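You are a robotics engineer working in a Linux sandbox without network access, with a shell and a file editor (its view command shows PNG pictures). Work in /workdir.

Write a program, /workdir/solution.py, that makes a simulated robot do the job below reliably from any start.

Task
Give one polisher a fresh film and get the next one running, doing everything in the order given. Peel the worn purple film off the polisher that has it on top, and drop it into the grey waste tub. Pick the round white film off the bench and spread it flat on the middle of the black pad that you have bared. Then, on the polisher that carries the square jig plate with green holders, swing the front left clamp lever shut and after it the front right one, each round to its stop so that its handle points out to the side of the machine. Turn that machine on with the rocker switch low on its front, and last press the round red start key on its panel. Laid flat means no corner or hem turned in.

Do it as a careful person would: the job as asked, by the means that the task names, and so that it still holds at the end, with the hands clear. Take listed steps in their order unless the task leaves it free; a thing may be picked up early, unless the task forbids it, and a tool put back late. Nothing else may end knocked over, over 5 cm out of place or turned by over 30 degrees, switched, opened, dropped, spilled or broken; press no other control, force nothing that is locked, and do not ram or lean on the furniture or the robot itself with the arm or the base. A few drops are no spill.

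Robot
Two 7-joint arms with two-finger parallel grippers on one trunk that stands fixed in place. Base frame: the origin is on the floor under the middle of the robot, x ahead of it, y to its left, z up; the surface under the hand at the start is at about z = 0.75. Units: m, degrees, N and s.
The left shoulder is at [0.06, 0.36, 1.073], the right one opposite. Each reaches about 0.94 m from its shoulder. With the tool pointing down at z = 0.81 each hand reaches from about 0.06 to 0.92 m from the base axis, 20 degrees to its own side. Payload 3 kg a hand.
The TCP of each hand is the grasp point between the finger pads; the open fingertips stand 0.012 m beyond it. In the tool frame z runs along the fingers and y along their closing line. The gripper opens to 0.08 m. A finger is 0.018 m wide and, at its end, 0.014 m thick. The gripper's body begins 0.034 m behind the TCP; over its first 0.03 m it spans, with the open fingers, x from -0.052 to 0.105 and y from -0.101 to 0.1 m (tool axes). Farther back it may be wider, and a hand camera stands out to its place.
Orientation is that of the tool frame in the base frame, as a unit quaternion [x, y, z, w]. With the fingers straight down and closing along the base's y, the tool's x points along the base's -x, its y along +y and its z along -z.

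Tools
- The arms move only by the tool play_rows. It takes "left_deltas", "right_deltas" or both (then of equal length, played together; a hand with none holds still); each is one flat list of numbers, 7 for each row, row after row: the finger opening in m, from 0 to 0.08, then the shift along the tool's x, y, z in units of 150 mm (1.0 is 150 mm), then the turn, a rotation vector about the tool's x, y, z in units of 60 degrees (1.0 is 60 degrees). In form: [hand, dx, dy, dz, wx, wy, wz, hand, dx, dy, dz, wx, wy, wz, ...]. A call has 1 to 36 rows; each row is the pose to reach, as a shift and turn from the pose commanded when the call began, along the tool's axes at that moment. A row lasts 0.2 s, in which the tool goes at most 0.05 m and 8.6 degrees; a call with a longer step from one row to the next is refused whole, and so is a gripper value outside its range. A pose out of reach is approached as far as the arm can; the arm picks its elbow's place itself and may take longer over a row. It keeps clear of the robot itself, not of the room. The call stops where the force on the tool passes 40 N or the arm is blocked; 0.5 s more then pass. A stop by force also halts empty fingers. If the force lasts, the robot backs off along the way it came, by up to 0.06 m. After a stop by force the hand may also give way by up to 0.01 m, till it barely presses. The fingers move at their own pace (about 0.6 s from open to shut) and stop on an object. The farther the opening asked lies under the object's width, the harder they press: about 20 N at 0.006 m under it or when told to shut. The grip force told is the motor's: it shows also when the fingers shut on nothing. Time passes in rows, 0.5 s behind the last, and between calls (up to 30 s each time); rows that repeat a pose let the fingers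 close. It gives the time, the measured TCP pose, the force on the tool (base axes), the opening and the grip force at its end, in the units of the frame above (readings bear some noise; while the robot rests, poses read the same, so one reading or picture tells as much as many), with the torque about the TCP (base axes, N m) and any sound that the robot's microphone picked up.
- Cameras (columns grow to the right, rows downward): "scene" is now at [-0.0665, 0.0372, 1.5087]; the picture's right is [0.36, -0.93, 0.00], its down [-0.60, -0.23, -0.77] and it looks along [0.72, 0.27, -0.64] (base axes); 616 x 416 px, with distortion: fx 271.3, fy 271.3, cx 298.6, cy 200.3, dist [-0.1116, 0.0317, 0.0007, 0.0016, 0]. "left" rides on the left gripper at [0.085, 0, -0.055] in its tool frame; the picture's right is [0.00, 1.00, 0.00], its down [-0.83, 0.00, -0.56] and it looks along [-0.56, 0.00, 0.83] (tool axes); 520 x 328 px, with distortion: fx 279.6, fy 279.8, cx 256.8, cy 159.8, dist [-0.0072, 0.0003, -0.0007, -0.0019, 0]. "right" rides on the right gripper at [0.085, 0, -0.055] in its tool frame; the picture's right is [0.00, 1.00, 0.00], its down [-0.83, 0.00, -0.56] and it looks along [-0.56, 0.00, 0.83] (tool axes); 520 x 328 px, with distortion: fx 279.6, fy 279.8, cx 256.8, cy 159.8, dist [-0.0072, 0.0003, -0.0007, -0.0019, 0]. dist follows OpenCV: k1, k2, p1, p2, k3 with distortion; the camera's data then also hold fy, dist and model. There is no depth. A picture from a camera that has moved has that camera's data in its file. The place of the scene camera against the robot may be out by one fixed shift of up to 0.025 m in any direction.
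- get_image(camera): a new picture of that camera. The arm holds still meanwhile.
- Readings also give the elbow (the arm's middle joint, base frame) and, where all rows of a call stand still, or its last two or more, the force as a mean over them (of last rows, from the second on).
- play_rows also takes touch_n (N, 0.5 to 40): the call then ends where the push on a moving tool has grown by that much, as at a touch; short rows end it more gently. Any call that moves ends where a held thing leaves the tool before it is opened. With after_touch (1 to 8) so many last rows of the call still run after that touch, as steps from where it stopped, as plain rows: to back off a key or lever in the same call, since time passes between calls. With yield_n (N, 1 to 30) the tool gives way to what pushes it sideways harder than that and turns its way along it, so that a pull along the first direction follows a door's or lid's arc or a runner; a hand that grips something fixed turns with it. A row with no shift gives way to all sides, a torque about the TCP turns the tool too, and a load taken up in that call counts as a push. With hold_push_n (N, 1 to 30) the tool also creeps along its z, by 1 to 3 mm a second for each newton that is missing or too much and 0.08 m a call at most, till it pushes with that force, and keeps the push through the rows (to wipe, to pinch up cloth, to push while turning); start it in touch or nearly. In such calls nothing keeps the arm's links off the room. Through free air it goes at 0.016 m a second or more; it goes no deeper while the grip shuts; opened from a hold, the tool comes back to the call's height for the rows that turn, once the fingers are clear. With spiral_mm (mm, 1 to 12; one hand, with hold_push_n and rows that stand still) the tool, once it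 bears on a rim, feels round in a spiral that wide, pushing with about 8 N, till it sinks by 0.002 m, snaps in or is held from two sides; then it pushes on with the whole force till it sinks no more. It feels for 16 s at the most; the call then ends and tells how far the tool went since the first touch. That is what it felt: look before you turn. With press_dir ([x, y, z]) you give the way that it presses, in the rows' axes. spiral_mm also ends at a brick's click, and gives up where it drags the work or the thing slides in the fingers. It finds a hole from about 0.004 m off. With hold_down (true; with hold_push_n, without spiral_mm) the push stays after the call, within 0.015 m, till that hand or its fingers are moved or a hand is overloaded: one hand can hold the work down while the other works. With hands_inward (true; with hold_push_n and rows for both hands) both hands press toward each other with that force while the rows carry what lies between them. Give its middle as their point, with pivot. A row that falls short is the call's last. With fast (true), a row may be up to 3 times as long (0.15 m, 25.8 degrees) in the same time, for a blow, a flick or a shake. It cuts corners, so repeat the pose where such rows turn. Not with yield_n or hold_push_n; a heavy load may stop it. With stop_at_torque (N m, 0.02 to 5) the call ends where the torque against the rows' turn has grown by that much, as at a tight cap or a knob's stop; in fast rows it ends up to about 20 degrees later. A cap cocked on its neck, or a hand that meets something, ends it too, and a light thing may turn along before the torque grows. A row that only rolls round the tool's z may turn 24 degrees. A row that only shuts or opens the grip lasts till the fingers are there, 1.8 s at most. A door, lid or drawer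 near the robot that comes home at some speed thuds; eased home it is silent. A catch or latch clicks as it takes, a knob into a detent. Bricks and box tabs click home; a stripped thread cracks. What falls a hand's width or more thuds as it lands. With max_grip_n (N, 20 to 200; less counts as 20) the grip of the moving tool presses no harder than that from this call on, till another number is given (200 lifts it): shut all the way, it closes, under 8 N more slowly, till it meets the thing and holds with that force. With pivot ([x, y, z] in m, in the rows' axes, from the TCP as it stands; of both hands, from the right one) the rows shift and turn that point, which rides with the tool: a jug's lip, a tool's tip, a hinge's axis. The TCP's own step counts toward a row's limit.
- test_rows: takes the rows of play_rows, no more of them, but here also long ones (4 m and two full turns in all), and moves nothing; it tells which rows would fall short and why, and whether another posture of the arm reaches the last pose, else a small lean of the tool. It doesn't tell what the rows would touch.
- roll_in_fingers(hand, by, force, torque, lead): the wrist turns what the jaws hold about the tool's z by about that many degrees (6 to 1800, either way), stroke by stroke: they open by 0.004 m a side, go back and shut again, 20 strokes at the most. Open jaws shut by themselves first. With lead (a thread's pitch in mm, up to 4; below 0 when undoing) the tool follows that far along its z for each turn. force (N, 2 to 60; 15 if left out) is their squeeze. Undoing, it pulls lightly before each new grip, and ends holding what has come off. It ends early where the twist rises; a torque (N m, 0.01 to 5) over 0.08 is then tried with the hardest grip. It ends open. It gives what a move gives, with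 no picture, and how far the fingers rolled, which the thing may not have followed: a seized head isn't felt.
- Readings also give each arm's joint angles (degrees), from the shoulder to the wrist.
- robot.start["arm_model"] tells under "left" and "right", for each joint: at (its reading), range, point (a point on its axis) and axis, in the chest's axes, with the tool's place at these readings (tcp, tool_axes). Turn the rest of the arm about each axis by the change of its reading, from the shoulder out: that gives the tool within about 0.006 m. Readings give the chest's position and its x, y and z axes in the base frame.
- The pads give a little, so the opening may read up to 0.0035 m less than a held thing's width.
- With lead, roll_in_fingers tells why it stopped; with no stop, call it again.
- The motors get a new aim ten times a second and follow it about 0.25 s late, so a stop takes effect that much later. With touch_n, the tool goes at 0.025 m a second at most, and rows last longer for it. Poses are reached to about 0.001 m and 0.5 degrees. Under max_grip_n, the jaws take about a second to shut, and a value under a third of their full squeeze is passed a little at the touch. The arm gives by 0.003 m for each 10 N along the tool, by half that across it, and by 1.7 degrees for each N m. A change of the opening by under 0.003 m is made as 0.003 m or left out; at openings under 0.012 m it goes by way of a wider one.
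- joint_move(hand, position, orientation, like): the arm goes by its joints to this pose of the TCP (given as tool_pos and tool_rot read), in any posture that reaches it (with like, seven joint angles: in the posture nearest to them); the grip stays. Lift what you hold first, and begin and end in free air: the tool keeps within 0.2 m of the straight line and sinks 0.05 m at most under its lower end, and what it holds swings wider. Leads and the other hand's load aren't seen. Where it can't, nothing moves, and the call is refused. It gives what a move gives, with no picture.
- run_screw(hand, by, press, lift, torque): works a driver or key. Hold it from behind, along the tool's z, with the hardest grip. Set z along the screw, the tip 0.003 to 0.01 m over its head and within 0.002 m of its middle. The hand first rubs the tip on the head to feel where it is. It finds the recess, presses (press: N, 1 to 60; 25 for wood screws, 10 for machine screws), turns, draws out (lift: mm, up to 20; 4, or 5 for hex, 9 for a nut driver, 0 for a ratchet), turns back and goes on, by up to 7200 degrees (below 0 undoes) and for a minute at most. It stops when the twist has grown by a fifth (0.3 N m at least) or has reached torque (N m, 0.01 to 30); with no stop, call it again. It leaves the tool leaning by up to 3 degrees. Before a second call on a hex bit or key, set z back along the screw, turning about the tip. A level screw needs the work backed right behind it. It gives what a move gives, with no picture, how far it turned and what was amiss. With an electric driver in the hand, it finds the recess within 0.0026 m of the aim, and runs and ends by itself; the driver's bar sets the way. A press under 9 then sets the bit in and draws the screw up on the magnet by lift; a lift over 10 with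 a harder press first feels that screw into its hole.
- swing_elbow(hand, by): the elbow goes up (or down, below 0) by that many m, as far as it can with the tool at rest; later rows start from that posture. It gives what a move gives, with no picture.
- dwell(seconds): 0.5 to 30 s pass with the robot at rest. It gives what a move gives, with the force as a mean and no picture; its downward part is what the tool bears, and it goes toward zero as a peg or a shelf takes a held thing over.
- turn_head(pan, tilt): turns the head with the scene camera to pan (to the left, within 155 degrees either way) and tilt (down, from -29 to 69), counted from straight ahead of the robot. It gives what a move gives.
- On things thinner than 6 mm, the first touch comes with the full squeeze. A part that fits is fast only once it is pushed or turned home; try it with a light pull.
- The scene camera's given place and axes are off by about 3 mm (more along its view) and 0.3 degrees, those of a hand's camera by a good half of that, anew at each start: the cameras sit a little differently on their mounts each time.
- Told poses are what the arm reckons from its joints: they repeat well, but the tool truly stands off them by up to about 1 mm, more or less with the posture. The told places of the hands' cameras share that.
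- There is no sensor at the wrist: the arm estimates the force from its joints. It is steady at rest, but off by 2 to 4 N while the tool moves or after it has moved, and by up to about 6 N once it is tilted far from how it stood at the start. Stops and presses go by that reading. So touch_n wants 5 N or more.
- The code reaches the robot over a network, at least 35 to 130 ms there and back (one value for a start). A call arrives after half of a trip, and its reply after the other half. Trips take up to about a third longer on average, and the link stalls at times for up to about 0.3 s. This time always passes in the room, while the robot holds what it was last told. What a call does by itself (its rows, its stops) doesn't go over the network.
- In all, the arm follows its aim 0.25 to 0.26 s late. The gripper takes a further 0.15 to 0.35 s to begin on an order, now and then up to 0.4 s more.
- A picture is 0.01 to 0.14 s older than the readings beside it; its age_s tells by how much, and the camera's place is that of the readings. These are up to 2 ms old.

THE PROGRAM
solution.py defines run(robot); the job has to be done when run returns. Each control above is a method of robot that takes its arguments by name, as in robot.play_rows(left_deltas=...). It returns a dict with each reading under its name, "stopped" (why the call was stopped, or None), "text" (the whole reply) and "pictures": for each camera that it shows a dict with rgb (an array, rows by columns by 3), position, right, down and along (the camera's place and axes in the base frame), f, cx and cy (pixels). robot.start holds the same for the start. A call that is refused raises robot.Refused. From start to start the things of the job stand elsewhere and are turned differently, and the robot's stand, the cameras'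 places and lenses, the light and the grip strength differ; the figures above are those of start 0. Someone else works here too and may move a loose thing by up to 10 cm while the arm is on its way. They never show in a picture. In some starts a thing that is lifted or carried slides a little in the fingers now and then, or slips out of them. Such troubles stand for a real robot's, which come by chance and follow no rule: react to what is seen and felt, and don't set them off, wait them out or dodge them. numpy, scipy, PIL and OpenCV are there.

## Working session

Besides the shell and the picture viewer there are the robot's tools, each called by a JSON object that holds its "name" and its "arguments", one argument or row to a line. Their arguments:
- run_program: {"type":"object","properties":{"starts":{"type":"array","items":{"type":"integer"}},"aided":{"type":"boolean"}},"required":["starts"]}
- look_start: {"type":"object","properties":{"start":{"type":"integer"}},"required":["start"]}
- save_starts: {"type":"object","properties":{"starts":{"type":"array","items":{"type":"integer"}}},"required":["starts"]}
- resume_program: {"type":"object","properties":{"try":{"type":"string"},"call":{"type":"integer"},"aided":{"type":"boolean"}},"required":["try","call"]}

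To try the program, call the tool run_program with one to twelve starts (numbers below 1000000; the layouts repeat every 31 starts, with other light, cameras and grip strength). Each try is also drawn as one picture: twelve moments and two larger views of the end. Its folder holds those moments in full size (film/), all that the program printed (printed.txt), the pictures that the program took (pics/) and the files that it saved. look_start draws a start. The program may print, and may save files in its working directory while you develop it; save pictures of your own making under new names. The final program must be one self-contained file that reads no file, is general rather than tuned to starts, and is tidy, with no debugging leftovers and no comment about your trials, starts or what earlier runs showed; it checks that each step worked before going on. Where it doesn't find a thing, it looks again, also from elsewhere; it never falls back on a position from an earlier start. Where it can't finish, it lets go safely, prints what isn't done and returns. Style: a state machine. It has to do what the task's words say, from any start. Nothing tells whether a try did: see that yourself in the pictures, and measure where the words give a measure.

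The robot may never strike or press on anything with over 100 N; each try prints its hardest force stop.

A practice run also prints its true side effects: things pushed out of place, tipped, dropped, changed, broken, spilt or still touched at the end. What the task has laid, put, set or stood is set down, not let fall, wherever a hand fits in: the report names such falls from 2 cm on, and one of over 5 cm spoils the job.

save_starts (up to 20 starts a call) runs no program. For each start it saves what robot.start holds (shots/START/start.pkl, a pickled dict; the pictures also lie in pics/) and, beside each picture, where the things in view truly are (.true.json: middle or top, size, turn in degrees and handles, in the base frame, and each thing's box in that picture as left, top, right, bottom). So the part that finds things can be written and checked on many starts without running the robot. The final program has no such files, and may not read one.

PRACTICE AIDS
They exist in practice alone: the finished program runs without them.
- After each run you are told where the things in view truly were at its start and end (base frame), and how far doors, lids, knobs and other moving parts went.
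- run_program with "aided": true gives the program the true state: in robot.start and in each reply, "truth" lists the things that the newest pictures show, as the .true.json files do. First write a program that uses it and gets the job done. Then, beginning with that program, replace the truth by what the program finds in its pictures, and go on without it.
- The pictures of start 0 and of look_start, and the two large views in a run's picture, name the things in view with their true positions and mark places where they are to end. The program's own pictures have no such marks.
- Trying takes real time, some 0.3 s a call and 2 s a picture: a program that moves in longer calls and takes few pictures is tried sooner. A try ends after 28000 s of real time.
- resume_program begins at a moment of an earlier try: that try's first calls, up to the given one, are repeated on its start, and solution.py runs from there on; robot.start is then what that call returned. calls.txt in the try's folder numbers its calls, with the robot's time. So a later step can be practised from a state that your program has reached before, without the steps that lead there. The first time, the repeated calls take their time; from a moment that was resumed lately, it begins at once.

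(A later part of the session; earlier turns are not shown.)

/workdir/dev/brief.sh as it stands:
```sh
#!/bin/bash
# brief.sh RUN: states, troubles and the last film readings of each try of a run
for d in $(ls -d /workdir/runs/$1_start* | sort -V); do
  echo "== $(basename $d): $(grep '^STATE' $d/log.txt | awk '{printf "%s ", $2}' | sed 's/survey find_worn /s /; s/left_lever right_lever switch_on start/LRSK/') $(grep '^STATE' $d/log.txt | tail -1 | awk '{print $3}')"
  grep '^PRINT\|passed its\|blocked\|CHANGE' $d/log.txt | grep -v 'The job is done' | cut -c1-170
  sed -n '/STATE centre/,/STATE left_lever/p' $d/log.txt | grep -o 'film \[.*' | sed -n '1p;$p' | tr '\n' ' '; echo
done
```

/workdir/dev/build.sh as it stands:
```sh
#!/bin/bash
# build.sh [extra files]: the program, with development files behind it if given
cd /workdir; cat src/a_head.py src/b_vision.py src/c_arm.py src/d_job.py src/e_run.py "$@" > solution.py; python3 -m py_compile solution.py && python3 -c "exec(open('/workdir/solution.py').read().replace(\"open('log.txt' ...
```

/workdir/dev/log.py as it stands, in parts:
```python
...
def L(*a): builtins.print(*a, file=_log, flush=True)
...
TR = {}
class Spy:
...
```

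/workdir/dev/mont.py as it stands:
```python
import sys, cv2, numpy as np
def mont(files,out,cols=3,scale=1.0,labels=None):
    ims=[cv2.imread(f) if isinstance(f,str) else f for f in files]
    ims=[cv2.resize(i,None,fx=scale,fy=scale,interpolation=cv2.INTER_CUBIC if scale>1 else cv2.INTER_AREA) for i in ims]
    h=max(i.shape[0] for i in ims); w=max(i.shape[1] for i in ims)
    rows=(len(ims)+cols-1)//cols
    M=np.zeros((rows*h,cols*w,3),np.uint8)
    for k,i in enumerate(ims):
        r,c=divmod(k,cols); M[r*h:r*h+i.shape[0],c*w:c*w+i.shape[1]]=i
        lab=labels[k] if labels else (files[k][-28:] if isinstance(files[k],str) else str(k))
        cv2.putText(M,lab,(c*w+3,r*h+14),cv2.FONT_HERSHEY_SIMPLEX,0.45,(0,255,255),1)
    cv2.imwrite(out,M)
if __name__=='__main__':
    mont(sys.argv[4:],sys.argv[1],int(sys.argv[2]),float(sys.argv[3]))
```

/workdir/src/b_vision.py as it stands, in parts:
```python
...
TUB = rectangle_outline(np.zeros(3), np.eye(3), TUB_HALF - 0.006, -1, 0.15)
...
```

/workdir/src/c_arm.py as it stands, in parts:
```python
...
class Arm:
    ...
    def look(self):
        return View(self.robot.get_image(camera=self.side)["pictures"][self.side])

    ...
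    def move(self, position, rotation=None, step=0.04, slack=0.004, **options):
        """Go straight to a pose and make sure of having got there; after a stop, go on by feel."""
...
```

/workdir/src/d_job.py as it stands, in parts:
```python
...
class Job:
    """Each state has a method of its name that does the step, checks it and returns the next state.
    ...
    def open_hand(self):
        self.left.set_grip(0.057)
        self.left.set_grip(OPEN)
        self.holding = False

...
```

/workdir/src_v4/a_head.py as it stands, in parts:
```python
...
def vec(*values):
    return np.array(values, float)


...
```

{"name": "run_program", "arguments": {
  "starts": [93,101,108,115,117,118],
  "aided": true
}}

```text
start 93: the program ran to its end; ended at 167 s after 105 calls; force stops 0; side effects: none; picture: runs/051_start93/film.png
truly, at the start (base frame, m): polishing film middle [0.762, 0.419, 1.019], its own corners [[0.717, 0.464, 1.019], [0.717, 0.374, 1.019], [0.807, 0.374, 1.019], [0.807, 0.464, 1.019]], 100% lying open; waste water tub middle [0.478, 0.047, 0.8], turned 105.0 degrees; polishing film middle [0.49, 0.4, 0.75], its own corners [[0.445, 0.445, 0.75], [0.445, 0.355, 0.75], [0.535, 0.355, 0.75], [0.535, 0.445, 0.75]], 100% lying open; first polisher pad seat top [0.762, 0.419, 1.019], turned -90.0 degrees; front left clamp lever middle [0.658, 0.014, 1.043], turned to 115.0 degrees (shut 0.0, open 115.0); front right clamp lever middle [0.652, -0.162, 1.043], turned to 115.0 degrees (shut 0.0, open 115.0); mains switch middle [0.589, -0.152, 0.785], turned to -12.0 degrees (shut -12.0, open 12.0); start key middle [0.609, -0.125, 0.87], slid to -0.0 (shut 0.0, open 0.001); front right clamp lever middle [0.647, 0.324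, 1.043], turned to 112.0 degrees (shut 0.0, open 115.0); green-holder polishing jig middle [0.761, -0.073, 1.029], turned -91.0 degrees; back right clamp lever middle [0.851, -0.181, 1.043], turned to 0.0 degrees (shut 0.0, open 115.0); front left clamp lever middle [0.651, 0.501, 1.043], turned to 115.0 degrees (shut 0.0, open 115.0); rubber polishing pad middle [0.762, 0.419, 1.016], turned -90.0 degrees; platen middle [0.762, 0.419, 1.008], turned to -0.0 degrees (shut 0.0, open 360.0); clear key middle [0.609, -0.103, 0.87], slid to -0.0 (shut 0.0, open 0.001); jog key middle [0.61, -0.08, 0.87], slid to -0.0 (shut 0.0, open 0.001)
truly, at the end (base frame, m): polishing film middle [0.48, 0.044, 0.771], its own corners [[0.482, 0.102, 0.754], [0.42, 0.044, 0.754], [0.486, -0.016, 0.765], [0.538, 0.044, 0.793]], 96% lying open; waste water tub middle [0.478, 0.047, 0.8], turned 105.0 degrees; polishing film middle [0.761, 0.418, 1.019], its own corners [[0.714, 0.461, 1.019], [0.719, 0.371, 1.019], [0.809, 0.376, 1.019], [0.804, 0.466, 1.019]], 100% lying open; first polisher pad seat top [0.762, 0.419, 1.019], turned -90.0 degrees; front left clamp lever middle [0.664, 0.036, 1.043], turned to 0.0 degrees (shut 0.0, open 115.0); front right clamp lever middle [0.669, -0.179, 1.043], turned to 0.0 degrees (shut 0.0, open 115.0); mains switch middle [0.589, -0.152, 0.785], turned to 12.0 degrees (shut -12.0, open 12.0); start key middle [0.609, -0.125, 0.87], slid to -0.0 (shut 0.0, open 0.001); front right clamp lever middle [0.647, 0.324, 1.043], turned to 112.0 degrees (shut 0.0, open 115.0); front left clamp lever middle [0.651, 0.501, 1.043], turned to 115.0 degrees (shut 0.0, open 115.0); rubber polishing pad middle [0.762, 0.419, 1.016], turned -90.0 degrees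; platen middle [0.762, 0.419, 1.008], turned to -0.0 degrees (shut 0.0, open 360.0); back right clamp lever middle [0.863, 0.325, 1.043], turned to 115.0 degrees (shut 0.0, open 115.0); back left clamp lever middle [0.861, 0.502, 1.043], turned to 115.0 degrees (shut 0.0, open 115.0); bottle cap middle [0.613, 0.117, 0.902], turned -70.0 degrees; first fibre polisher middle [0.73, 0.416, 0.912], turned -90.0 degrees
truly, parts that move: front left clamp lever turns from 0 (shut) to 115 (open) degrees: 115 at the start, -0 to 115 on the way, 0 at the end; front right clamp lever turns from 0 (shut) to 115 (open) degrees: 115 at the start, -0 to 115 on the way, 0 at the end; mains switch turns from -12 (shut) to 12 (open) degrees: -12 at the start, -12 to 12 on the way, 12 at the end; start key slides from 0 (shut) to 1 (open) mm: -0 at the start, -0 to 1.2 on the way, -0 at the end; front right clamp lever turns from 0 (shut) to 115 (open) degrees: 112 at the start, 112 to 112 on the way, 112 at the end; back right clamp lever turns from 0 (shut) to 115 (open) degrees: 0 at the start, 0 to 115 on the way, 115 at the end; front left clamp lever turns from 0 (shut) to 115 (open) degrees: 115 at the start, 115 to 115 on the way, 115 at the end; platen turns from 0 (shut) to 360 (open) degrees: -0 at the start, -6716.8 to -0 on the way, -0 at the end
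The job is done.

start 101: the program ran to its end; ended at 170 s after 104 calls; force stops 0; side effects: none; picture: runs/051_start101/film.png
truly, at the start (base frame, m): polishing film middle [0.612, 0.419, 1.019], its own corners [[0.567, 0.464, 1.019], [0.567, 0.374, 1.019], [0.657, 0.374, 1.019], [0.657, 0.464, 1.019]], 100% lying open; waste water tub middle [0.325, 0.145, 0.8], turned 77.0 degrees; polishing film middle [0.34, 0.4, 0.75], its own corners [[0.295, 0.445, 0.75], [0.295, 0.355, 0.75], [0.385, 0.355, 0.75], [0.385, 0.445, 0.75]], 100% lying open; first polisher pad seat top [0.612, 0.419, 1.019], turned -90.0 degrees; front left clamp lever middle [0.508, 0.014, 1.043], turned to 115.0 degrees (shut 0.0, open 115.0); front right clamp lever middle [0.502, -0.162, 1.043], turned to 115.0 degrees (shut 0.0, open 115.0); mains switch middle [0.439, -0.152, 0.785], turned to -12.0 degrees (shut -12.0, open 12.0); start key middle [0.459, -0.125, 0.87], slid to -0.0 (shut 0.0, open 0.001); front right clamp lever middle [0.497, 0.324, 1.043], turned to 112.0 degrees (shut 0.0, open 115.0); rubber polishing pad middle [0.612, 0.419, 1.016], turned -90.0 degrees; back right clamp lever middle [0.713, 0.325, 1.043], turned to 115.0 degrees (shut 0.0, open 115.0); platen middle [0.612, 0.419, 1.008], turned to -0.0 degrees (shut 0.0, open 360.0); green-holder polishing jig middle [0.611, -0.073, 1.029], turned -91.0 degrees; front left clamp lever middle [0.501, 0.501, 1.043], turned to 115.0 degrees (shut 0.0, open 115.0); back left clamp lever middle [0.711, 0.502, 1.043], turned to 115.0 degrees (shut 0.0, open 115.0); back right clamp lever middle [0.701, -0.181, 1.043], turned to 0.0 degrees (shut 0.0, open 115.0)
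truly, at the end (base frame, m): polishing film middle [0.323, 0.139, 0.769], its own corners [[0.266, 0.145, 0.758], [0.308, 0.08, 0.767], [0.38, 0.131, 0.754], [0.337, 0.198, 0.764]], 97% lying open; waste water tub middle [0.325, 0.145, 0.8], turned 77.0 degrees; polishing film middle [0.612, 0.42, 1.019], its own corners [[0.562, 0.46, 1.019], [0.572, 0.37, 1.019], [0.662, 0.38, 1.019], [0.652, 0.47, 1.019]], 100% lying open; first polisher pad seat top [0.612, 0.419, 1.019], turned -90.0 degrees; front left clamp lever middle [0.514, 0.036, 1.043], turned to 0.0 degrees (shut 0.0, open 115.0); front right clamp lever middle [0.519, -0.179, 1.043], turned to 0.0 degrees (shut 0.0, open 115.0); mains switch middle [0.439, -0.152, 0.785], turned to 12.0 degrees (shut -12.0, open 12.0); start key middle [0.459, -0.125, 0.87], slid to -0.0 (shut 0.0, open 0.001); front right clamp lever middle [0.497, 0.324, 1.043], turned to 112.0 degrees (shut 0.0, open 115.0); front left clamp lever middle [0.501, 0.501, 1.043], turned to 115.0 degrees (shut 0.0, open 115.0); rubber polishing pad middle [0.612, 0.419, 1.016], turned -90.0 degrees; platen middle [0.612, 0.419, 1.008], turned to -0.0 degrees (shut 0.0, open 360.0); bottle cap middle [0.56, -0.505, 0.902], turned -70.0 degrees; front left clamp lever middle [0.667, -0.765, 1.043], turned to 115.0 degrees (shut 0.0, open 115.0); start key middle [0.454, 0.361, 0.87], slid to -0.0 (shut 0.0, open 0.001); up key middle [0.454, 0.451, 0.87], slid to -0.0 (shut 0.0, open 0.001)
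truly, parts that move: front left clamp lever turns from 0 (shut) to 115 (open) degrees: 115 at the start, -0 to 115 on the way, 0 at the end; front right clamp lever turns from 0 (shut) to 115 (open) degrees: 115 at the start, -0 to 115 on the way, 0 at the end; mains switch turns from -12 (shut) to 12 (open) degrees: -12 at the start, -12 to 12 on the way, 12 at the end; start key slides from 0 (shut) to 1 (open) mm: -0 at the start, -0 to 1.2 on the way, -0 at the end; front right clamp lever turns from 0 (shut) to 115 (open) degrees: 112 at the start, 112 to 112 on the way, 112 at the end; back right clamp lever turns from 0 (shut) to 115 (open) degrees: 115 at the start, 115 to 115 on the way, 115 at the end; platen turns from 0 (shut) to 360 (open) degrees: -0 at the start, -6789.8 to -0 on the way, -0 at the end; front left clamp lever turns from 0 (shut) to 115 (open) degrees: 115 at the start, 115 to 115 on the way, 115 at the end
The job is done.

start 108: the program ran to its end; ended at 157 s after 94 calls; force stops 0; side effects: none; picture: runs/051_start108/film.png
truly, at the start (base frame, m): polishing film middle [0.762, 0.469, 1.019], its own corners [[0.717, 0.514, 1.019], [0.717, 0.424, 1.019], [0.807, 0.424, 1.019], [0.807, 0.514, 1.019]], 100% lying open; waste water tub middle [0.481, 0.157, 0.8], turned -91.0 degrees; polishing film middle [0.49, 0.45, 0.75], its own corners [[0.445, 0.495, 0.75], [0.445, 0.405, 0.75], [0.535, 0.405, 0.75], [0.535, 0.495, 0.75]], 100% lying open; first polisher pad seat top [0.762, 0.469, 1.019], turned -90.0 degrees; front left clamp lever middle [0.658, 0.064, 1.043], turned to 115.0 degrees (shut 0.0, open 115.0); front right clamp lever middle [0.652, -0.112, 1.043], turned to 115.0 degrees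 (shut 0.0, open 115.0); mains switch middle [0.589, -0.102, 0.785], turned to -12.0 degrees (shut -12.0, open 12.0); start key middle [0.609, -0.075, 0.87], slid to -0.0 (shut 0.0, open 0.001); front right clamp lever middle [0.647, 0.374, 1.043], turned to 112.0 degrees (shut 0.0, open 115.0); front left clamp lever middle [0.651, 0.551, 1.043], turned to 115.0 degrees (shut 0.0, open 115.0); rubber polishing pad middle [0.762, 0.469, 1.016], turned -90.0 degrees; platen middle [0.762, 0.469, 1.008], turned to -0.0 degrees (shut 0.0, open 360.0); green-holder polishing jig middle [0.761, -0.023, 1.029], turned -91.0 degrees; platen middle [0.768, -0.02, 1.008], turned to 0.0 degrees (shut 0.0, open 360.0); back right clamp lever middle [0.863, 0.375, 1.043], turned to 115.0 degrees (shut 0.0, open 115.0); start key middle [0.604, 0.411, 0.87], slid to -0.0 (shut 0.0, open 0.001)
truly, at the end (base frame, m): polishing film middle [0.461, 0.178, 0.812], its own corners [[0.406, 0.153, 0.801], [0.475, 0.168, 0.754], [0.512, 0.211, 0.819], [0.444, 0.2, 0.865]], 40% lying open; waste water tub middle [0.476, 0.123, 0.8], turned -75.0 degrees; polishing film middle [0.763, 0.467, 1.019], its own corners [[0.712, 0.505, 1.019], [0.725, 0.416, 1.019], [0.814, 0.43, 1.02], [0.801, 0.519, 1.019]], 100% lying open; first polisher pad seat top [0.762, 0.469, 1.019], turned -90.0 degrees; front left clamp lever middle [0.664, 0.086, 1.043], turned to 0.0 degrees (shut 0.0, open 115.0); front right clamp lever middle [0.669, -0.129, 1.043], turned to 0.0 degrees (shut 0.0, open 115.0); mains switch middle [0.589, -0.102, 0.785], turned to 12.0 degrees (shut -12.0, open 12.0); start key middle [0.609, -0.075, 0.87], slid to -0.0 (shut 0.0, open 0.001); front right clamp lever middle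 [0.647, 0.374, 1.043], turned to 112.0 degrees (shut 0.0, open 115.0); front left clamp lever middle [0.651, 0.551, 1.043], turned to 115.0 degrees (shut 0.0, open 115.0); rubber polishing pad middle [0.762, 0.469, 1.016], turned -90.0 degrees; platen middle [0.762, 0.469, 1.008], turned to 0.0 degrees (shut 0.0, open 360.0); back right clamp lever middle [0.863, 0.375, 1.043], turned to 115.0 degrees (shut 0.0, open 115.0); back left clamp lever middle [0.861, 0.552, 1.043], turned to 115.0 degrees (shut 0.0, open 115.0); bottle cap middle [0.613, 0.167, 0.902], turned -70.0 degrees; first fibre polisher middle [0.73, 0.466, 0.912], turned -90.0 degrees
truly, parts that move: front left clamp lever turns from 0 (shut) to 115 (open) degrees: 115 at the start, -0 to 115 on the way, 0 at the end; front right clamp lever turns from 0 (shut) to 115 (open) degrees: 115 at the start, -0 to 115 on the way, 0 at the end; mains switch turns from -12 (shut) to 12 (open) degrees: -12 at the start, -12 to 12 on the way, 12 at the end; start key slides from 0 (shut) to 1 (open) mm: -0 at the start, -0 to 1.2 on the way, -0 at the end; front right clamp lever turns from 0 (shut) to 115 (open) degrees: 112 at the start, 112 to 112 on the way, 112 at the end; front left clamp lever turns from 0 (shut) to 115 (open) degrees: 115 at the start, 115 to 115 on the way, 115 at the end; platen turns from 0 (shut) to 360 (open) degrees: -0 at the start, -0 to -0 on the way, -0 at the end; platen turns from 0 (shut) to 360 (open) degrees: 0 at the start, 0 to 0 on the way, 0 at the end
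The job is done.

start 115: the program ran to its end; ended at 164 s after 102 calls; force stops 0; side effects: none; picture: runs/051_start115/film.png
truly, at the start (base frame, m): polishing film middle [0.562, 0.469, 1.019], its own corners [[0.517, 0.514, 1.019], [0.517, 0.424, 1.019], [0.607, 0.424, 1.019], [0.607, 0.514, 1.019]], 100% lying open; waste water tub middle [0.265, 0.184, 0.8], turned -104.0 degrees; polishing film middle [0.29, 0.45, 0.75], its own corners [[0.245, 0.495, 0.75], [0.245, 0.405, 0.75], [0.335, 0.405, 0.75], [0.335, 0.495, 0.75]], 100% lying open; first polisher pad seat top [0.562, 0.469, 1.019], turned -90.0 degrees; front left clamp lever middle [0.458, 0.064, 1.043], turned to 115.0 degrees (shut 0.0, open 115.0); front right clamp lever middle [0.452, -0.112, 1.043], turned to 115.0 degrees (shut 0.0, open 115.0); mains switch middle [0.389, -0.102, 0.785], turned to -12.0 degrees (shut -12.0, open 12.0); start key middle [0.409, -0.075, 0.87], slid to -0.0 (shut 0.0, open 0.001); green-holder polishing jig middle [0.561, -0.022, 1.029], turned -91.0 degrees; back right clamp lever middle [0.651, -0.131, 1.043], turned to 0.0 degrees (shut 0.0, open 115.0); front right clamp lever middle [0.447, 0.374, 1.043], turned to 112.0 degrees (shut 0.0, open 115.0); back right clamp lever middle [0.663, 0.375, 1.043], turned to 115.0 degrees (shut 0.0, open 115.0); rubber polishing pad middle [0.562, 0.469, 1.016], turned -90.0 degrees; back left clamp lever middle [0.658, 0.084, 1.043], turned to 0.0 degrees (shut 0.0, open 115.0); platen middle [0.562, 0.469, 1.008], turned to -0.0 degrees (shut 0.0, open 360.0); front left clamp lever middle [0.451, 0.551, 1.043], turned to 115.0 degrees (shut 0.0, open 115.0)
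truly, at the end (base frame, m): polishing film middle [0.266, 0.194, 0.767], its own corners [[0.212, 0.215, 0.774], [0.239, 0.143, 0.78], [0.317, 0.167, 0.754], [0.292, 0.247, 0.755]], 91% lying open; waste water tub middle [0.265, 0.184, 0.8], turned -104.0 degrees; polishing film middle [0.562, 0.468, 1.019], its own corners [[0.508, 0.503, 1.019], [0.527, 0.415, 1.019], [0.615, 0.434, 1.019], [0.596, 0.522, 1.019]], 100% lying open; first polisher pad seat top [0.562, 0.469, 1.019], turned -90.0 degrees; front left clamp lever middle [0.464, 0.086, 1.043], turned to 0.0 degrees (shut 0.0, open 115.0); front right clamp lever middle [0.469, -0.129, 1.043], turned to 0.0 degrees (shut 0.0, open 115.0); mains switch middle [0.389, -0.102, 0.785], turned to 12.0 degrees (shut -12.0, open 12.0); start key middle [0.409, -0.075, 0.87], slid to -0.0 (shut 0.0, open 0.001); front right clamp lever middle [0.447, 0.374, 1.043], turned to 112.0 degrees (shut 0.0, open 115.0); front left clamp lever middle [0.451, 0.551, 1.043], turned to 115.0 degrees (shut 0.0, open 115.0); front left clamp lever middle [0.617, -0.715, 1.043], turned to 115.0 degrees (shut 0.0, open 115.0); rubber polishing pad middle [0.562, 0.469, 1.016], turned -90.0 degrees; platen middle [0.562, 0.469, 1.008], turned to -0.0 degrees (shut 0.0, open 360.0); bottle cap middle [0.51, -0.455, 0.902], turned -70.0 degrees; start key middle [0.404, 0.411, 0.87], slid to -0.0 (shut 0.0, open 0.001); clear key middle [0.404, 0.434, 0.87], slid to -0.0 (shut 0.0, open 0.001)
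truly, parts that move: front left clamp lever turns from 0 (shut) to 115 (open) degrees: 115 at the start, -0 to 115 on the way, 0 at the end; front right clamp lever turns from 0 (shut) to 115 (open) degrees: 115 at the start, -0 to 115 on the way, 0 at the end; mains switch turns from -12 (shut) to 12 (open) degrees: -12 at the start, -12 to 12 on the way, 12 at the end; start key slides from 0 (shut) to 1 (open) mm: -0 at the start, -0 to 1.2 on the way, -0 at the end; back right clamp lever turns from 0 (shut) to 115 (open) degrees: 0 at the start, 0 to 0 on the way, 0 at the end; front right clamp lever turns from 0 (shut) to 115 (open) degrees: 112 at the start, 112 to 112 on the way, 112 at the end; back right clamp lever turns from 0 (shut) to 115 (open) degrees: 115 at the start, 115 to 115 on the way, 115 at the end; back left clamp lever turns from 0 (shut) to 115 (open) degrees: 0 at the start, 0 to 115 on the way, 0 at the end
The job is done.

start 117: the program ran to its end; ended at 171 s after 104 calls; force stops 0; side effects: none; picture: runs/051_start117/film.png
truly, at the start (base frame, m): polishing film middle [0.612, 0.419, 1.019], its own corners [[0.567, 0.464, 1.019], [0.567, 0.374, 1.019], [0.657, 0.374, 1.019], [0.657, 0.464, 1.019]], 100% lying open; waste water tub middle [0.325, 0.164, 0.8], turned -92.0 degrees; polishing film middle [0.34, 0.4, 0.75], its own corners [[0.295, 0.445, 0.75], [0.295, 0.355, 0.75], [0.385, 0.355, 0.75], [0.385, 0.445, 0.75]], 100% lying open; first polisher pad seat top [0.612, 0.419, 1.019], turned -90.0 degrees; front left clamp lever middle [0.508, 0.014, 1.043], turned to 115.0 degrees (shut 0.0, open 115.0); front right clamp lever middle [0.502, -0.162, 1.043], turned to 115.0 degrees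 (shut 0.0, open 115.0); mains switch middle [0.439, -0.152, 0.785], turned to -12.0 degrees (shut -12.0, open 12.0); start key middle [0.459, -0.125, 0.87], slid to -0.0 (shut 0.0, open 0.001); front right clamp lever middle [0.497, 0.324, 1.043], turned to 112.0 degrees (shut 0.0, open 115.0); front left clamp lever middle [0.501, 0.501, 1.043], turned to 115.0 degrees (shut 0.0, open 115.0); green-holder polishing jig middle [0.611, -0.073, 1.029], turned -91.0 degrees; rubber polishing pad middle [0.612, 0.419, 1.016], turned -90.0 degrees; platen middle [0.612, 0.419, 1.008], turned to -0.0 degrees (shut 0.0, open 360.0); platen middle [0.618, -0.07, 1.008], turned to 0.0 degrees (shut 0.0, open 360.0); back right clamp lever middle [0.713, 0.325, 1.043], turned to 115.0 degrees (shut 0.0, open 115.0); back right clamp lever middle [0.701, -0.181, 1.043], turned to 0.0 degrees (shut 0.0, open 115.0)
truly, at the end (base frame, m): polishing film middle [0.324, 0.162, 0.768], its own corners [[0.266, 0.157, 0.76], [0.321, 0.101, 0.77], [0.383, 0.162, 0.754], [0.327, 0.222, 0.76]], 97% lying open; waste water tub middle [0.325, 0.164, 0.8], turned -92.0 degrees; polishing film middle [0.612, 0.421, 1.019], its own corners [[0.566, 0.465, 1.019], [0.569, 0.375, 1.019], [0.658, 0.377, 1.019], [0.656, 0.467, 1.019]], 100% lying open; first polisher pad seat top [0.612, 0.419, 1.019], turned -90.0 degrees; front left clamp lever middle [0.514, 0.036, 1.043], turned to 0.0 degrees (shut 0.0, open 115.0); front right clamp lever middle [0.519, -0.179, 1.043], turned to 0.0 degrees (shut 0.0, open 115.0); mains switch middle [0.439, -0.152, 0.785], turned to 12.0 degrees (shut -12.0, open 12.0); start key middle [0.459, -0.125, 0.87], slid to -0.0 (shut 0.0, open 0.001);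 front right clamp lever middle [0.497, 0.324, 1.043], turned to 112.0 degrees (shut 0.0, open 115.0); front left clamp lever middle [0.501, 0.501, 1.043], turned to 115.0 degrees (shut 0.0, open 115.0); rubber polishing pad middle [0.612, 0.419, 1.016], turned -90.0 degrees; platen middle [0.612, 0.419, 1.008], turned to 0.0 degrees (shut 0.0, open 360.0); bottle cap middle [0.56, -0.505, 0.902], turned -70.0 degrees; front left clamp lever middle [0.667, -0.765, 1.043], turned to 115.0 degrees (shut 0.0, open 115.0); start key middle [0.454, 0.361, 0.87], slid to -0.0 (shut 0.0, open 0.001); clear key middle [0.454, 0.384, 0.87], slid to -0.0 (shut 0.0, open 0.001)
truly, parts that move: front left clamp lever turns from 0 (shut) to 115 (open) degrees: 115 at the start, -0 to 115 on the way, 0 at the end; front right clamp lever turns from 0 (shut) to 115 (open) degrees: 115 at the start, -0 to 115 on the way, 0 at the end; mains switch turns from -12 (shut) to 12 (open) degrees: -12 at the start, -12 to 12 on the way, 12 at the end; start key slides from 0 (shut) to 1 (open) mm: -0 at the start, -0 to 1.2 on the way, -0 at the end; front right clamp lever turns from 0 (shut) to 115 (open) degrees: 112 at the start, 112 to 112 on the way, 112 at the end; front left clamp lever turns from 0 (shut) to 115 (open) degrees: 115 at the start, 115 to 115 on the way, 115 at the end; platen turns from 0 (shut) to 360 (open) degrees: -0 at the start, -0 to -0 on the way, -0 at the end; platen turns from 0 (shut) to 360 (open) degrees: 0 at the start, 0 to 0 on the way, 0 at the end
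The job is done.

start 118: the program ran to its end; ended at 181 s after 114 calls; force stops 0; side effects: none; picture: runs/051_start118/film.png
truly, at the start (base frame, m): polishing film middle [0.712, 0.419, 1.019], its own corners [[0.667, 0.464, 1.019], [0.667, 0.374, 1.019], [0.757, 0.374, 1.019], [0.757, 0.464, 1.019]], 100% lying open; waste water tub middle [0.431, 0.134, 0.8], turned -96.0 degrees; polishing film middle [0.44, 0.4, 0.75], its own corners [[0.395, 0.445, 0.75], [0.395, 0.355, 0.75], [0.485, 0.355, 0.75], [0.485, 0.445, 0.75]], 100% lying open; first polisher pad seat top [0.712, 0.419, 1.019], turned -90.0 degrees; front left clamp lever middle [0.608, 0.014, 1.043], turned to 115.0 degrees (shut 0.0, open 115.0); front right clamp lever middle [0.602, -0.162, 1.043], turned to 115.0 degrees (shut 0.0, open 115.0); mains switch middle [0.539, -0.152, 0.785], turned to -12.0 degrees (shut -12.0, open 12.0); start key middle [0.559, -0.125, 0.87], slid to -0.0 (shut 0.0, open 0.001); front right clamp lever middle [0.597, 0.324, 1.043], turned to 112.0 degrees (shut 0.0, open 115.0); front left clamp lever middle [0.601, 0.501, 1.043], turned to 115.0 degrees (shut 0.0, open 115.0); rubber polishing pad middle [0.712, 0.419, 1.016], turned -90.0 degrees; platen middle [0.712, 0.419, 1.008], turned to -0.0 degrees (shut 0.0, open 360.0); bottle cap middle [0.563, 0.117, 0.902], turned -70.0 degrees; green-holder polishing jig middle [0.711, -0.072, 1.029], turned -91.0 degrees; back right clamp lever middle [0.813, 0.326, 1.043], turned to 115.0 degrees (shut 0.0, open 115.0); start key middle [0.554, 0.362, 0.87], slid to -0.0 (shut 0.0, open 0.001)
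truly, at the end (base frame, m): polishing film middle [0.433, 0.144, 0.774], its own corners [[0.373, 0.142, 0.779], [0.426, 0.083, 0.775], [0.49, 0.141, 0.754], [0.435, 0.204, 0.763]], 97% lying open; waste water tub middle [0.431, 0.134, 0.8], turned -96.0 degrees; polishing film middle [0.71, 0.419, 1.019], its own corners [[0.66, 0.457, 1.019], [0.672, 0.368, 1.019], [0.761, 0.381, 1.019], [0.749, 0.47, 1.019]], 100% lying open; first polisher pad seat top [0.712, 0.419, 1.019], turned -90.0 degrees; front left clamp lever middle [0.614, 0.036, 1.043], turned to 0.0 degrees (shut 0.0, open 115.0); front right clamp lever middle [0.619, -0.179, 1.043], turned to 0.0 degrees (shut 0.0, open 115.0); mains switch middle [0.539, -0.152, 0.785], turned to 12.0 degrees (shut -12.0, open 12.0); start key middle [0.559, -0.125, 0.87], slid to -0.0 (shut 0.0, open 0.001); front right clamp lever middle [0.597, 0.324, 1.043], turned to 112.0 degrees (shut 0.0, open 115.0); front left clamp lever middle [0.601, 0.501, 1.043], turned to 115.0 degrees (shut 0.0, open 115.0); rubber polishing pad middle [0.712, 0.419, 1.016], turned -90.0 degrees; platen middle [0.712, 0.419, 1.008], turned to -0.0 degrees (shut 0.0, open 360.0); back right clamp lever middle [0.813, 0.326, 1.043], turned to 115.0 degrees (shut 0.0, open 115.0); back left clamp lever middle [0.81, 0.503, 1.043], turned to 115.0 degrees (shut 0.0, open 115.0); bottle cap middle [0.66, -0.505, 0.902], turned -70.0 degrees; bottle cap middle [0.563, 0.117, 0.902], turned -70.0 degrees
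truly, parts that move: front left clamp lever turns from 0 (shut) to 115 (open) degrees: 115 at the start, -0 to 115 on the way, 0 at the end; front right clamp lever turns from 0 (shut) to 115 (open) degrees: 115 at the start, -0 to 115 on the way, 0 at the end; mains switch turns from -12 (shut) to 12 (open) degrees: -12 at the start, -12 to 12 on the way, 12 at the end; start key slides from 0 (shut) to 1 (open) mm: -0 at the start, -0 to 1.2 on the way, -0 at the end; front right clamp lever turns from 0 (shut) to 115 (open) degrees: 112 at the start, 112 to 112 on the way, 112 at the end; front left clamp lever turns from 0 (shut) to 115 (open) degrees: 115 at the start, 115 to 115 on the way, 115 at the end; platen turns from 0 (shut) to 360 (open) degrees: -0 at the start, -6632.3 to -0 on the way, -0 at the end; back right clamp lever turns from 0 (shut) to 115 (open) degrees: 115 at the start, 0 to 115 on the way, 115 at the end
Could not press its start key: the timer stands still.
The job is done.
```

```bash
cd /workdir && dev/brief.sh 051; sed -n '/STATE find_tub/,/STATE find_fresh/p' runs/051_start108/log.txt | cut -c1-250;  sed -n '/STATE switch_on/,$p' runs/051_start118/log.txt | sed 's/film \[.*//' | cut -c1-200
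```

```text
== 051_start93: s peel find_tub dump find_fresh pick lay centre centre LRSK  t=150
  CHANGE 1.48 [-6022.2]
film [0.76, 0.415, 1.019] top 1.019 c [0, 0, 0, 0] o 1.00 film [0.761, 0.418, 1.019] top 1.019 c [0, 0, 0, 0] o 1.00 
== 051_start101: s peel find_tub dump find_fresh pick lay centre centre LRSK  t=152
  CHANGE 1.45 [-6081.1]
film [0.616, 0.42, 1.019] top 1.020 c [0, 0, 0, 0] o 1.00 film [0.612, 0.42, 1.019] top 1.020 c [0, 0, 0, 0] o 1.00 
== 051_start108: s peel find_tub dump find_fresh pick lay centre LRSK  t=140
  CHANGE 1.48 [-5996.9]
film [0.763, 0.467, 1.019] top 1.020 c [0, 0, 1, 0] o 1.00 film [0.763, 0.467, 1.019] top 1.020 c [0, 0, 1, 0] o 1.00 
== 051_start115: s peel find_tub dump find_fresh pick lay centre centre LRSK  t=148
  CHANGE 1.51 [-4914.9]
film [0.558, 0.464, 1.019] top 1.021 c [0, 0, 0, 0] o 1.00 film [0.562, 0.468, 1.019] top 1.021 c [0, 0, 0, 0] o 1.00 
== 051_start117: s peel find_tub dump find_fresh pick lay centre centre LRSK  t=154
  CHANGE 1.42 [-6079.7]
film [0.612, 0.423, 1.019] top 1.019 c [0, 0, 0, 0] o 1.00 film [0.612, 0.421, 1.019] top 1.019 c [0, 0, 0, 0] o 1.00 
== 051_start118: s peel find_tub dump find_fresh pick lay centre LRSK switch_on start  t=160
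  CHANGE 0.12 [-222.8]
PRINT Could not press its start key: the timer stands still.
  CHANGE 0.07 [-222.8]
  CHANGE 1.39 [-5895.5]
film [0.71, 0.419, 1.019] top 1.020 c [0, 0, 0, 0] o 1.00 film [0.71, 0.419, 1.019] top 1.020 c [0, 0, 0, 0] o 1.00 
STATE find_tub t=20
   13 l n3  [0.7652, 0.4677, 1.1353] F [-0.5, -0.1, 0.7] g 0.0076 q [-4, 31, -5, 64, 2, 83, -10]    film [0.763, 0.467, 1.125] top 1.150 c [-15, -18, -17, -12] o 0.42
   14 l n7  [0.5275, 0.467, 1.1357] F [-0.8, 0.0, -0.4] g 0.0076 q [-5, -14, -7, 124, -1, 69, -11]    film [0.526, 0.466, 1.126] top 1.151 c [-15, -18, -18, -13] o 0.43
   15 l n5  [0.5267, 0.318, 1.1199] F [-0.7, -0.5, 0.9] g 0.0076 q [2, -2, 2, 112, 1, 90, 3]    film [0.522, 0.317, 1.111] top 1.153 c [2, -4, -32, -24] o 0.41
   16 image left
  FIT TUB [ 0.482   0.156   0.85   89.2696] match 0.88 err [ 1. -1.] yaw 0.3
STATE dump t=25
   17 l n7  [0.4824, 0.1553, 1.0108] F [-1.5, -0.4, 0.3] g 0.0076 q [9, -9, 16, 138, 3, 50, 58]    film [0.481, 0.153, 1.001] top 1.026 c [-14, -19, -17, -14] o 0.43
   18 image left
  FIT TUB [ 0.482  0.157  0.85  88.759] match 0.61 err [1. 0.] yaw -0.2
   19 l n8  [0.4816, 0.1558, 0.8599] F [0.0, 1.2, 0.8] g 0.0078 q [9, 9, 15, 143, -5, 27, 65]    film [0.482, 0.154, 0.851] top 0.878 c [-17, -26, -10, -12] o 0.38
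   20 l n1  [0.482, 0.1558, 0.861] F [0.0, 0.0, 2.1] g 0.0573 q [9, 9, 15, 143, -5, 27, 64]    film [0.486, 0.158, 0.839] top 0.880 c [-15, -38, -7, 18] o 0.61
   21 l n1  [0.4818, 0.1568, 0.8606] F [0.3, -0.1, 1.8] g 0.08 q [9, 9, 15, 143, -6, 27, 64]    film [0.481, 0.167, 0.837] top 0.879 c [-14, -40, -6, 20] o 0.61
   22 l n5  [0.4814, 0.1567, 1.01] F [-0.7, -0.3, -0.1] g 0.08 q [9, -9, 16, 138, 3, 50, 58]    film [0.461, 0.178, 0.812] top 0.868 c [-11, -58, 7, 53] o 0.40
   23 l n7  [0.5273, 0.2864, 1.1194] F [-1.8, 0.5, 0.8] g 0.08 q [3, -2, 4, 111, 3, 90, 7]    film [0.461, 0.178, 0.812] top 0.868 c [-11, -58, 7, 53] o 0.40
   24 image left
  FIT TUB [  0.4764   0.1229   0.85   104.8508] match 0.74 err [ 0.4 -0.1] yaw -0.1
STATE find_fresh t=37
STATE switch_on t=119
   71 r n10 [0.4837, -0.2104, 1.1343] F [1.4, 0.1, -1.3] g 0.0 q [15, -19, 3, 129, 1, 69, 18]    
   72 r n11 [0.4195, -0.5509, 1.2505] F [1.7, -0.3, -0.9] g 0.0 q [2, -29, -22, 118, -10, 88, -17]    
   73 l n13 [0.4915, -0.0889, 1.1344] F [-0.1, -0.7, -0.8] g 0.08 q [15, 8, 34, 101, -13, 65, 54]    
   74 l n5  [0.4959, -0.087, 0.9807] F [-1.9, 0.0, -1.2] g 0.08 q [24, 14, 26, 119, -59, 40, 98]    
   75 image left
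  FIT PANEL [ 0.7088 -0.0692  0.     -0.1104] match 0.99 err [-1.3  1.6]
   76 l n5  [0.4946, -0.1852, 0.8941] F [-2.0, 1.8, -0.9] g 0.08 q [36, 36, 23, 99, -65, 50, 109]    
   77 l n7  [0.5155, -0.2007, 0.7913] F [-1.4, -0.4, -1.4] g 0.08 q [39, 51, 19, 88, -72, 48, 114]    
   78 l n13 [0.5293, -0.2019, 0.7913] F [-11.1, -0.4, -2.7] g 0.08 q [39, 53, 19, 86, -71, 48, 112]   heard: click 
   79 l n2  [0.5203, -0.199, 0.7905] F [-0.6, 0.4, -0.8] g 0.08 q [39, 51, 19, 89, -72, 46, 114]    
   80 l n2  [0.514, -0.2017, 0.7907] F [-0.9, -0.7, -2.2] g 0.08 q [40, 51, 19, 88, -71, 47, 114]    
   81 l n5  [0.4956, -0.1836, 0.9249] F [-0.8, -0.8, -1.2] g 0.08 q [36, 33, 24, 100, -62, 51, 106]    
   82 l n4  [0.4968, -0.088, 0.9797] F [-1.9, 0.3, -2.6] g 0.08 q [26, 14, 24, 119, -59, 39, 98]    
   83 image left
  FIT PANEL [ 0.7087 -0.0697  0.     -0.5092] match 0.99 err [-1.8  2.1]
STATE start t=142
   84 l n5  [0.4938, -0.185, 0.8941] F [-1.6, 1.2, -1.2] g 0.08 q [36, 36, 24, 99, -65, 50, 109]    
   85 l n4  [0.5412, -0.171, 0.8815] F [-2.3, 0.2, -2.4] g 0.08 q [34, 40, 21, 96, -66, 47, 106]    
   86 l n13 [0.5537, -0.1716, 0.8763] F [-10.6, 4.1, 5.3] g 0.08 q [34, 42, 21, 93, -66, 48, 105]   heard: click 
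   87 l n2  [0.5428, -0.1709, 0.8793] F [-2.3, 0.5, -0.5] g 0.08 q [34, 40, 21, 95, -67, 47, 106]    
   88 l n3  [0.4951, -0.1841, 0.9248] F [-0.9, 1.0, -1.4] g 0.08 q [36, 33, 24, 100, -63, 51, 107]    
   89 l n4  [0.4976, -0.0877, 0.9792] F [-2.1, -0.5, -1.1] g 0.08 q [25, 15, 25, 119, -59, 39, 98]    
   90 image left
  FIT PANEL [ 0.709  -0.0701  0.     -0.5396] match 0.99 err [-1.5  1.8]
   92 image left
  CHANGE 0.12 [-222.8]
PRINT Could not press its start key: the timer stands still.
STATE switch_on t=154
   93 r n2  [0.4208, -0.5493, 1.2508] F [0.0, 0.5, -0.1] g 0.0 q [2, -29, -22, 119, -11, 88, -17]    
   94 l n7  [0.4739, -0.0677, 1.0809] F [1.5, -0.3, -1.8] g 0.08 q [13, 9, 34, 107, -5, 65, 48]    
   95 image left
  FIT PANEL [ 0.7091 -0.0696  0.     -0.4034] match 0.99 err [-1.3  2. ]
   96 l n3  [0.4891, -0.0879, 1.1347] F [-0.3, 1.4, -2.3] g 0.08 q [16, 7, 33, 102, -13, 64, 54]    
   97 l n5  [0.4935, -0.0884, 0.9796] F [-1.3, -0.6, -0.5] g 0.08 q [25, 14, 25, 120, -59, 39, 98]    
   98 image left
  FIT PANEL [ 0.7089 -0.0697  0.     -0.3261] match 0.99 err [-1.4  1.7]
STATE start t=160
   99 l n2  [0.4937, -0.088, 0.9806] F [-1.2, 0.0, -2.1] g 0.08 q [25, 14, 25, 119, -58, 40, 98]    
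  100 image left
  FIT PANEL [ 0.7088 -0.0698  0.     -0.4828] match 0.99 err [-1.6  1.9]
  102 image left
  CHANGE 0.07 [-222.8]
  103 l n5  [0.4922, -0.1846, 0.894] F [-0.5, 0.4, -1.6] g 0.08 q [35, 36, 24, 99, -66, 50, 110]    
  104 l n4  [0.5387, -0.1714, 0.8809] F [-3.1, 0.4, -0.9] g 0.08 q [33, 40, 22, 95, -67, 48, 107]    
  105 l n13 [0.553, -0.1719, 0.8742] F [-12.9, 4.1, 3.6] g 0.08 q [33, 42, 21, 93, -66, 48, 106]   heard: click 
  106 l n2  [0.5414, -0.1709, 0.8796] F [-3.0, -0.6, -2.3] g 0.08 q [33, 40, 22, 95, -67, 47, 107]    
  107 l n2  [0.5375, -0.1707, 0.8807] F [-1.4, -0.2, -2.2] g 0.08 q [33, 39, 22, 96, -67, 47, 107]    
  108 l n3  [0.4912, -0.1846, 0.925] F [-1.5, -0.2, -2.5] g 0.08 q [35, 33, 25, 100, -62, 51, 107]    
  109 l n4  [0.494, -0.0884, 0.9803] F [-2.2, -1.2, -2.2] g 0.08 q [25, 14, 25, 119, -59, 40, 98]    
  110 image left
  FIT PANEL [ 0.708  -0.0705  0.     -0.7751] match 0.99 err [-2.7  2. ]
  112 image left
  CHANGE 1.39 [-5895.5]
  113 r n2  [0.4198, -0.5499, 1.249] F [0.1, -0.5, -1.1] g 0.0 q [2, -29, -22, 119, -10, 88, -17]    
  114 l n15 [0.4749, 0.3685, 1.2486] F [0.8, -0.1, -1.8] g 0.08 q [12, -25, -10, 118, -4, 87, 3]    
PRINT The job is done.
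```

View /workdir/runs/051_start108/film.png

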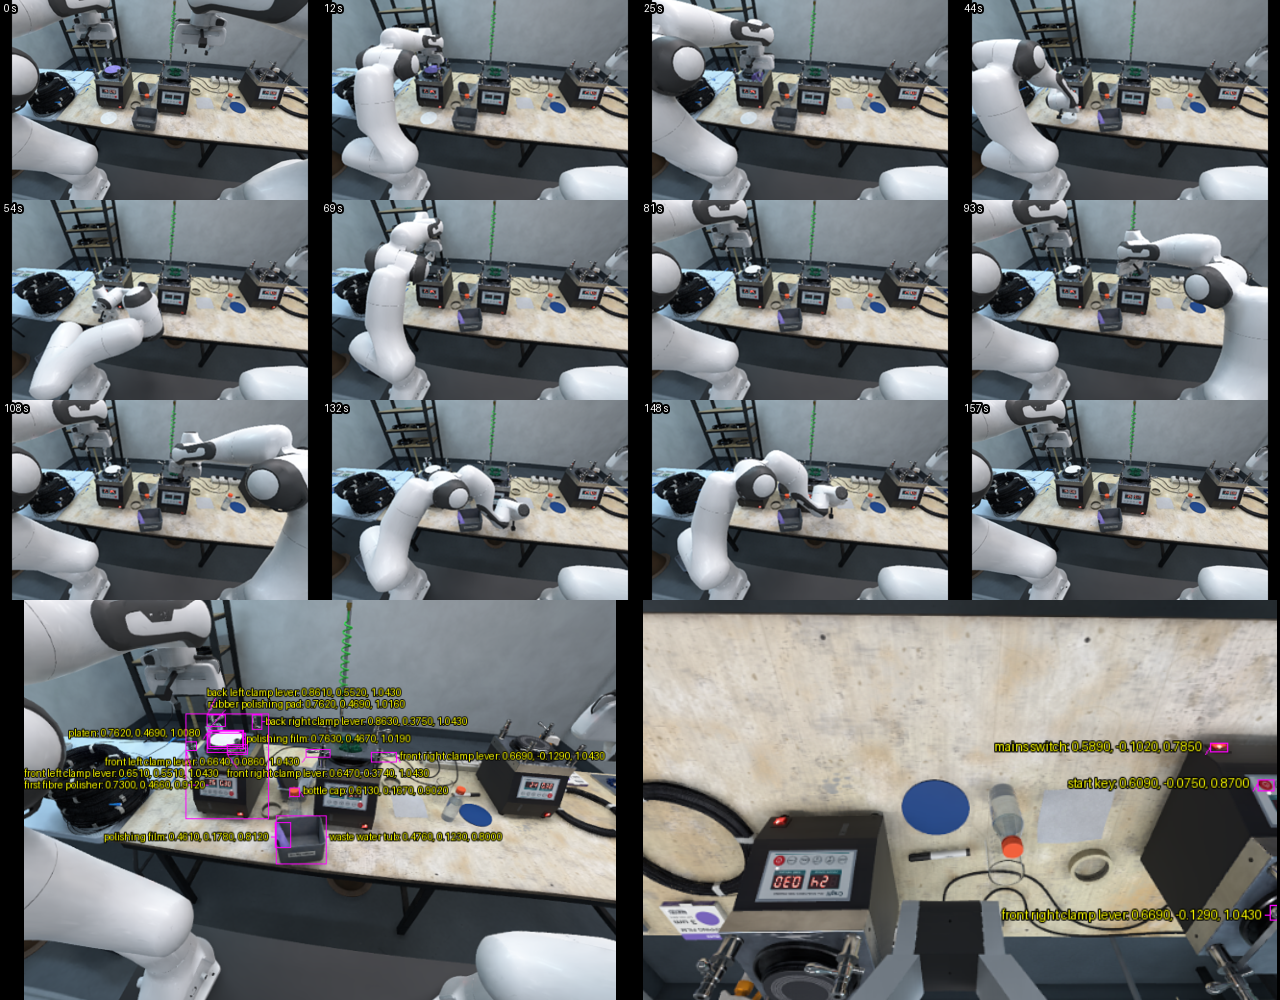

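```bash
cd /workdir && cat > dev/x19.py <<'EOF'

def run(robot):
    spy = Spy(robot); job = Job(spy); a = job.left; a.grip = 0.008
    def T(): L('   TUB', [(t['centre'], t['yaw']) for t in TR['now'] if 'tub' in t['name']], spy.last['clock'])
    a.look(); T()
    for z in np.arange(0.99, 0.859, -0.02):
        a.move(vec(0.482, 0.156, z), step=0.025); a.look(); T()
    job.open_hand(); T()
EOF
dev/build.sh dev/log.py dev/x19.py; python3 dev/mont.py dev/m1.png 3 1 runs/051_start108/pics/*left.png >/dev/null; ls runs/051_start108/pics | grep png | head -12
```

```text
built
000_left.png
000_right.png
000_scene.png
003_left.png
007_left.png
020_left.png
022_left.png
030_left.png
032_left.png
036_left.png
042_left.png
044_left.png
```

{"name": "resume_program", "arguments": {
  "try": "051_start108",
  "call": 18,
  "aided": true
}}

```text
start 108: the program ran to its end; ended at 39 s after 17 calls; force stops 0; side effects: none; picture: runs/052_start108/film.png
truly, at the start (base frame, m): polishing film middle [0.762, 0.469, 1.019], its own corners [[0.717, 0.514, 1.019], [0.717, 0.424, 1.019], [0.807, 0.424, 1.019], [0.807, 0.514, 1.019]], 100% lying open; waste water tub middle [0.481, 0.157, 0.8], turned -91.0 degrees; polishing film middle [0.49, 0.45, 0.75], its own corners [[0.445, 0.495, 0.75], [0.445, 0.405, 0.75], [0.535, 0.405, 0.75], [0.535, 0.495, 0.75]], 100% lying open; first polisher pad seat top [0.762, 0.469, 1.019], turned -90.0 degrees; front left clamp lever middle [0.658, 0.064, 1.043], turned to 115.0 degrees (shut 0.0, open 115.0); front right clamp lever middle [0.652, -0.112, 1.043], turned to 115.0 degrees (shut 0.0, open 115.0); mains switch middle [0.589, -0.102, 0.785], turned to -12.0 degrees (shut -12.0, open 12.0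); start key middle [0.609, -0.075, 0.87], slid to -0.0 (shut 0.0, open 0.001); front right clamp lever middle [0.647, 0.374, 1.043], turned to 112.0 degrees (shut 0.0, open 115.0); front left clamp lever middle [0.651, 0.551, 1.043], turned to 115.0 degrees (shut 0.0, open 115.0); rubber polishing pad middle [0.762, 0.469, 1.016], turned -90.0 degrees; platen middle [0.762, 0.469, 1.008], turned to -0.0 degrees (shut 0.0, open 360.0); green-holder polishing jig middle [0.761, -0.023, 1.029], turned -91.0 degrees; platen middle [0.768, -0.02, 1.008], turned to 0.0 degrees (shut 0.0, open 360.0); back right clamp lever middle [0.863, 0.375, 1.043], turned to 115.0 degrees (shut 0.0, open 115.0); start key middle [0.604, 0.411, 0.87], slid to -0.0 (shut 0.0, open 0.001)
truly, at the end (base frame, m): polishing film middle [0.512, 0.145, 0.843], its own corners [[0.464, 0.178, 0.823], [0.472, 0.101, 0.858], [0.559, 0.107, 0.853], [0.55, 0.189, 0.829]], 94% lying open; waste water tub middle [0.484, 0.066, 0.8], turned -85.0 degrees; polishing film middle [0.49, 0.45, 0.75], its own corners [[0.445, 0.495, 0.75], [0.445, 0.405, 0.75], [0.535, 0.405, 0.75], [0.535, 0.495, 0.75]], 100% lying open; front left clamp lever middle [0.658, 0.064, 1.043], turned to 115.0 degrees (shut 0.0, open 115.0); front right clamp lever middle [0.652, -0.112, 1.043], turned to 115.0 degrees (shut 0.0, open 115.0); mains switch middle [0.589, -0.102, 0.785], turned to -12.0 degrees (shut -12.0, open 12.0); start key middle [0.609, -0.075, 0.87], slid to -0.0 (shut 0.0, open 0.001); water bottle middle [0.613, 0.167, 0.828], turned -70.0 degrees; masking tape roll middle [0.644, 0.273, 0.76], turned -60.0 degrees; clear key middle [0.609, -0.053, 0.87], slid to -0.0 (shut 0.0, open 0.001); mains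 switch middle [0.584, 0.384, 0.785], turned to 12.0 degrees (shut -12.0, open 12.0); clear plastic bag middle [0.793, 0.139, 0.824]; second fibre polisher middle [0.736, -0.022, 0.912], turned -91.0 degrees; rubber polishing pad middle [0.798, 0.224, 0.815], turned -93.0 degrees; clear plastic tub middle [0.795, 0.195, 0.787], turned -93.0 degrees; platen middle [0.768, -0.02, 1.008], turned to 0.0 degrees (shut 0.0, open 360.0)
truly, parts that move: front left clamp lever turns from 0 (shut) to 115 (open) degrees: 115 at the start, 115 to 115 on the way, 115 at the end; front right clamp lever turns from 0 (shut) to 115 (open) degrees: 115 at the start, 115 to 115 on the way, 115 at the end; mains switch turns from -12 (shut) to 12 (open) degrees: -12 at the start, -12 to -12 on the way, -12 at the end; start key slides from 0 (shut) to 1 (open) mm: -0 at the start, -0 to -0 on the way, -0 at the end; front right clamp lever turns from 0 (shut) to 115 (open) degrees: 112 at the start, 112 to 112 on the way, 112 at the end; front left clamp lever turns from 0 (shut) to 115 (open) degrees: 115 at the start, 115 to 115 on the way, 115 at the end; platen turns from 0 (shut) to 360 (open) degrees: -0 at the start, -0 to -0 on the way, -0 at the end; platen turns from 0 (shut) to 360 (open) degrees: 0 at the start, 0 to 0 on the way, 0 at the end
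```

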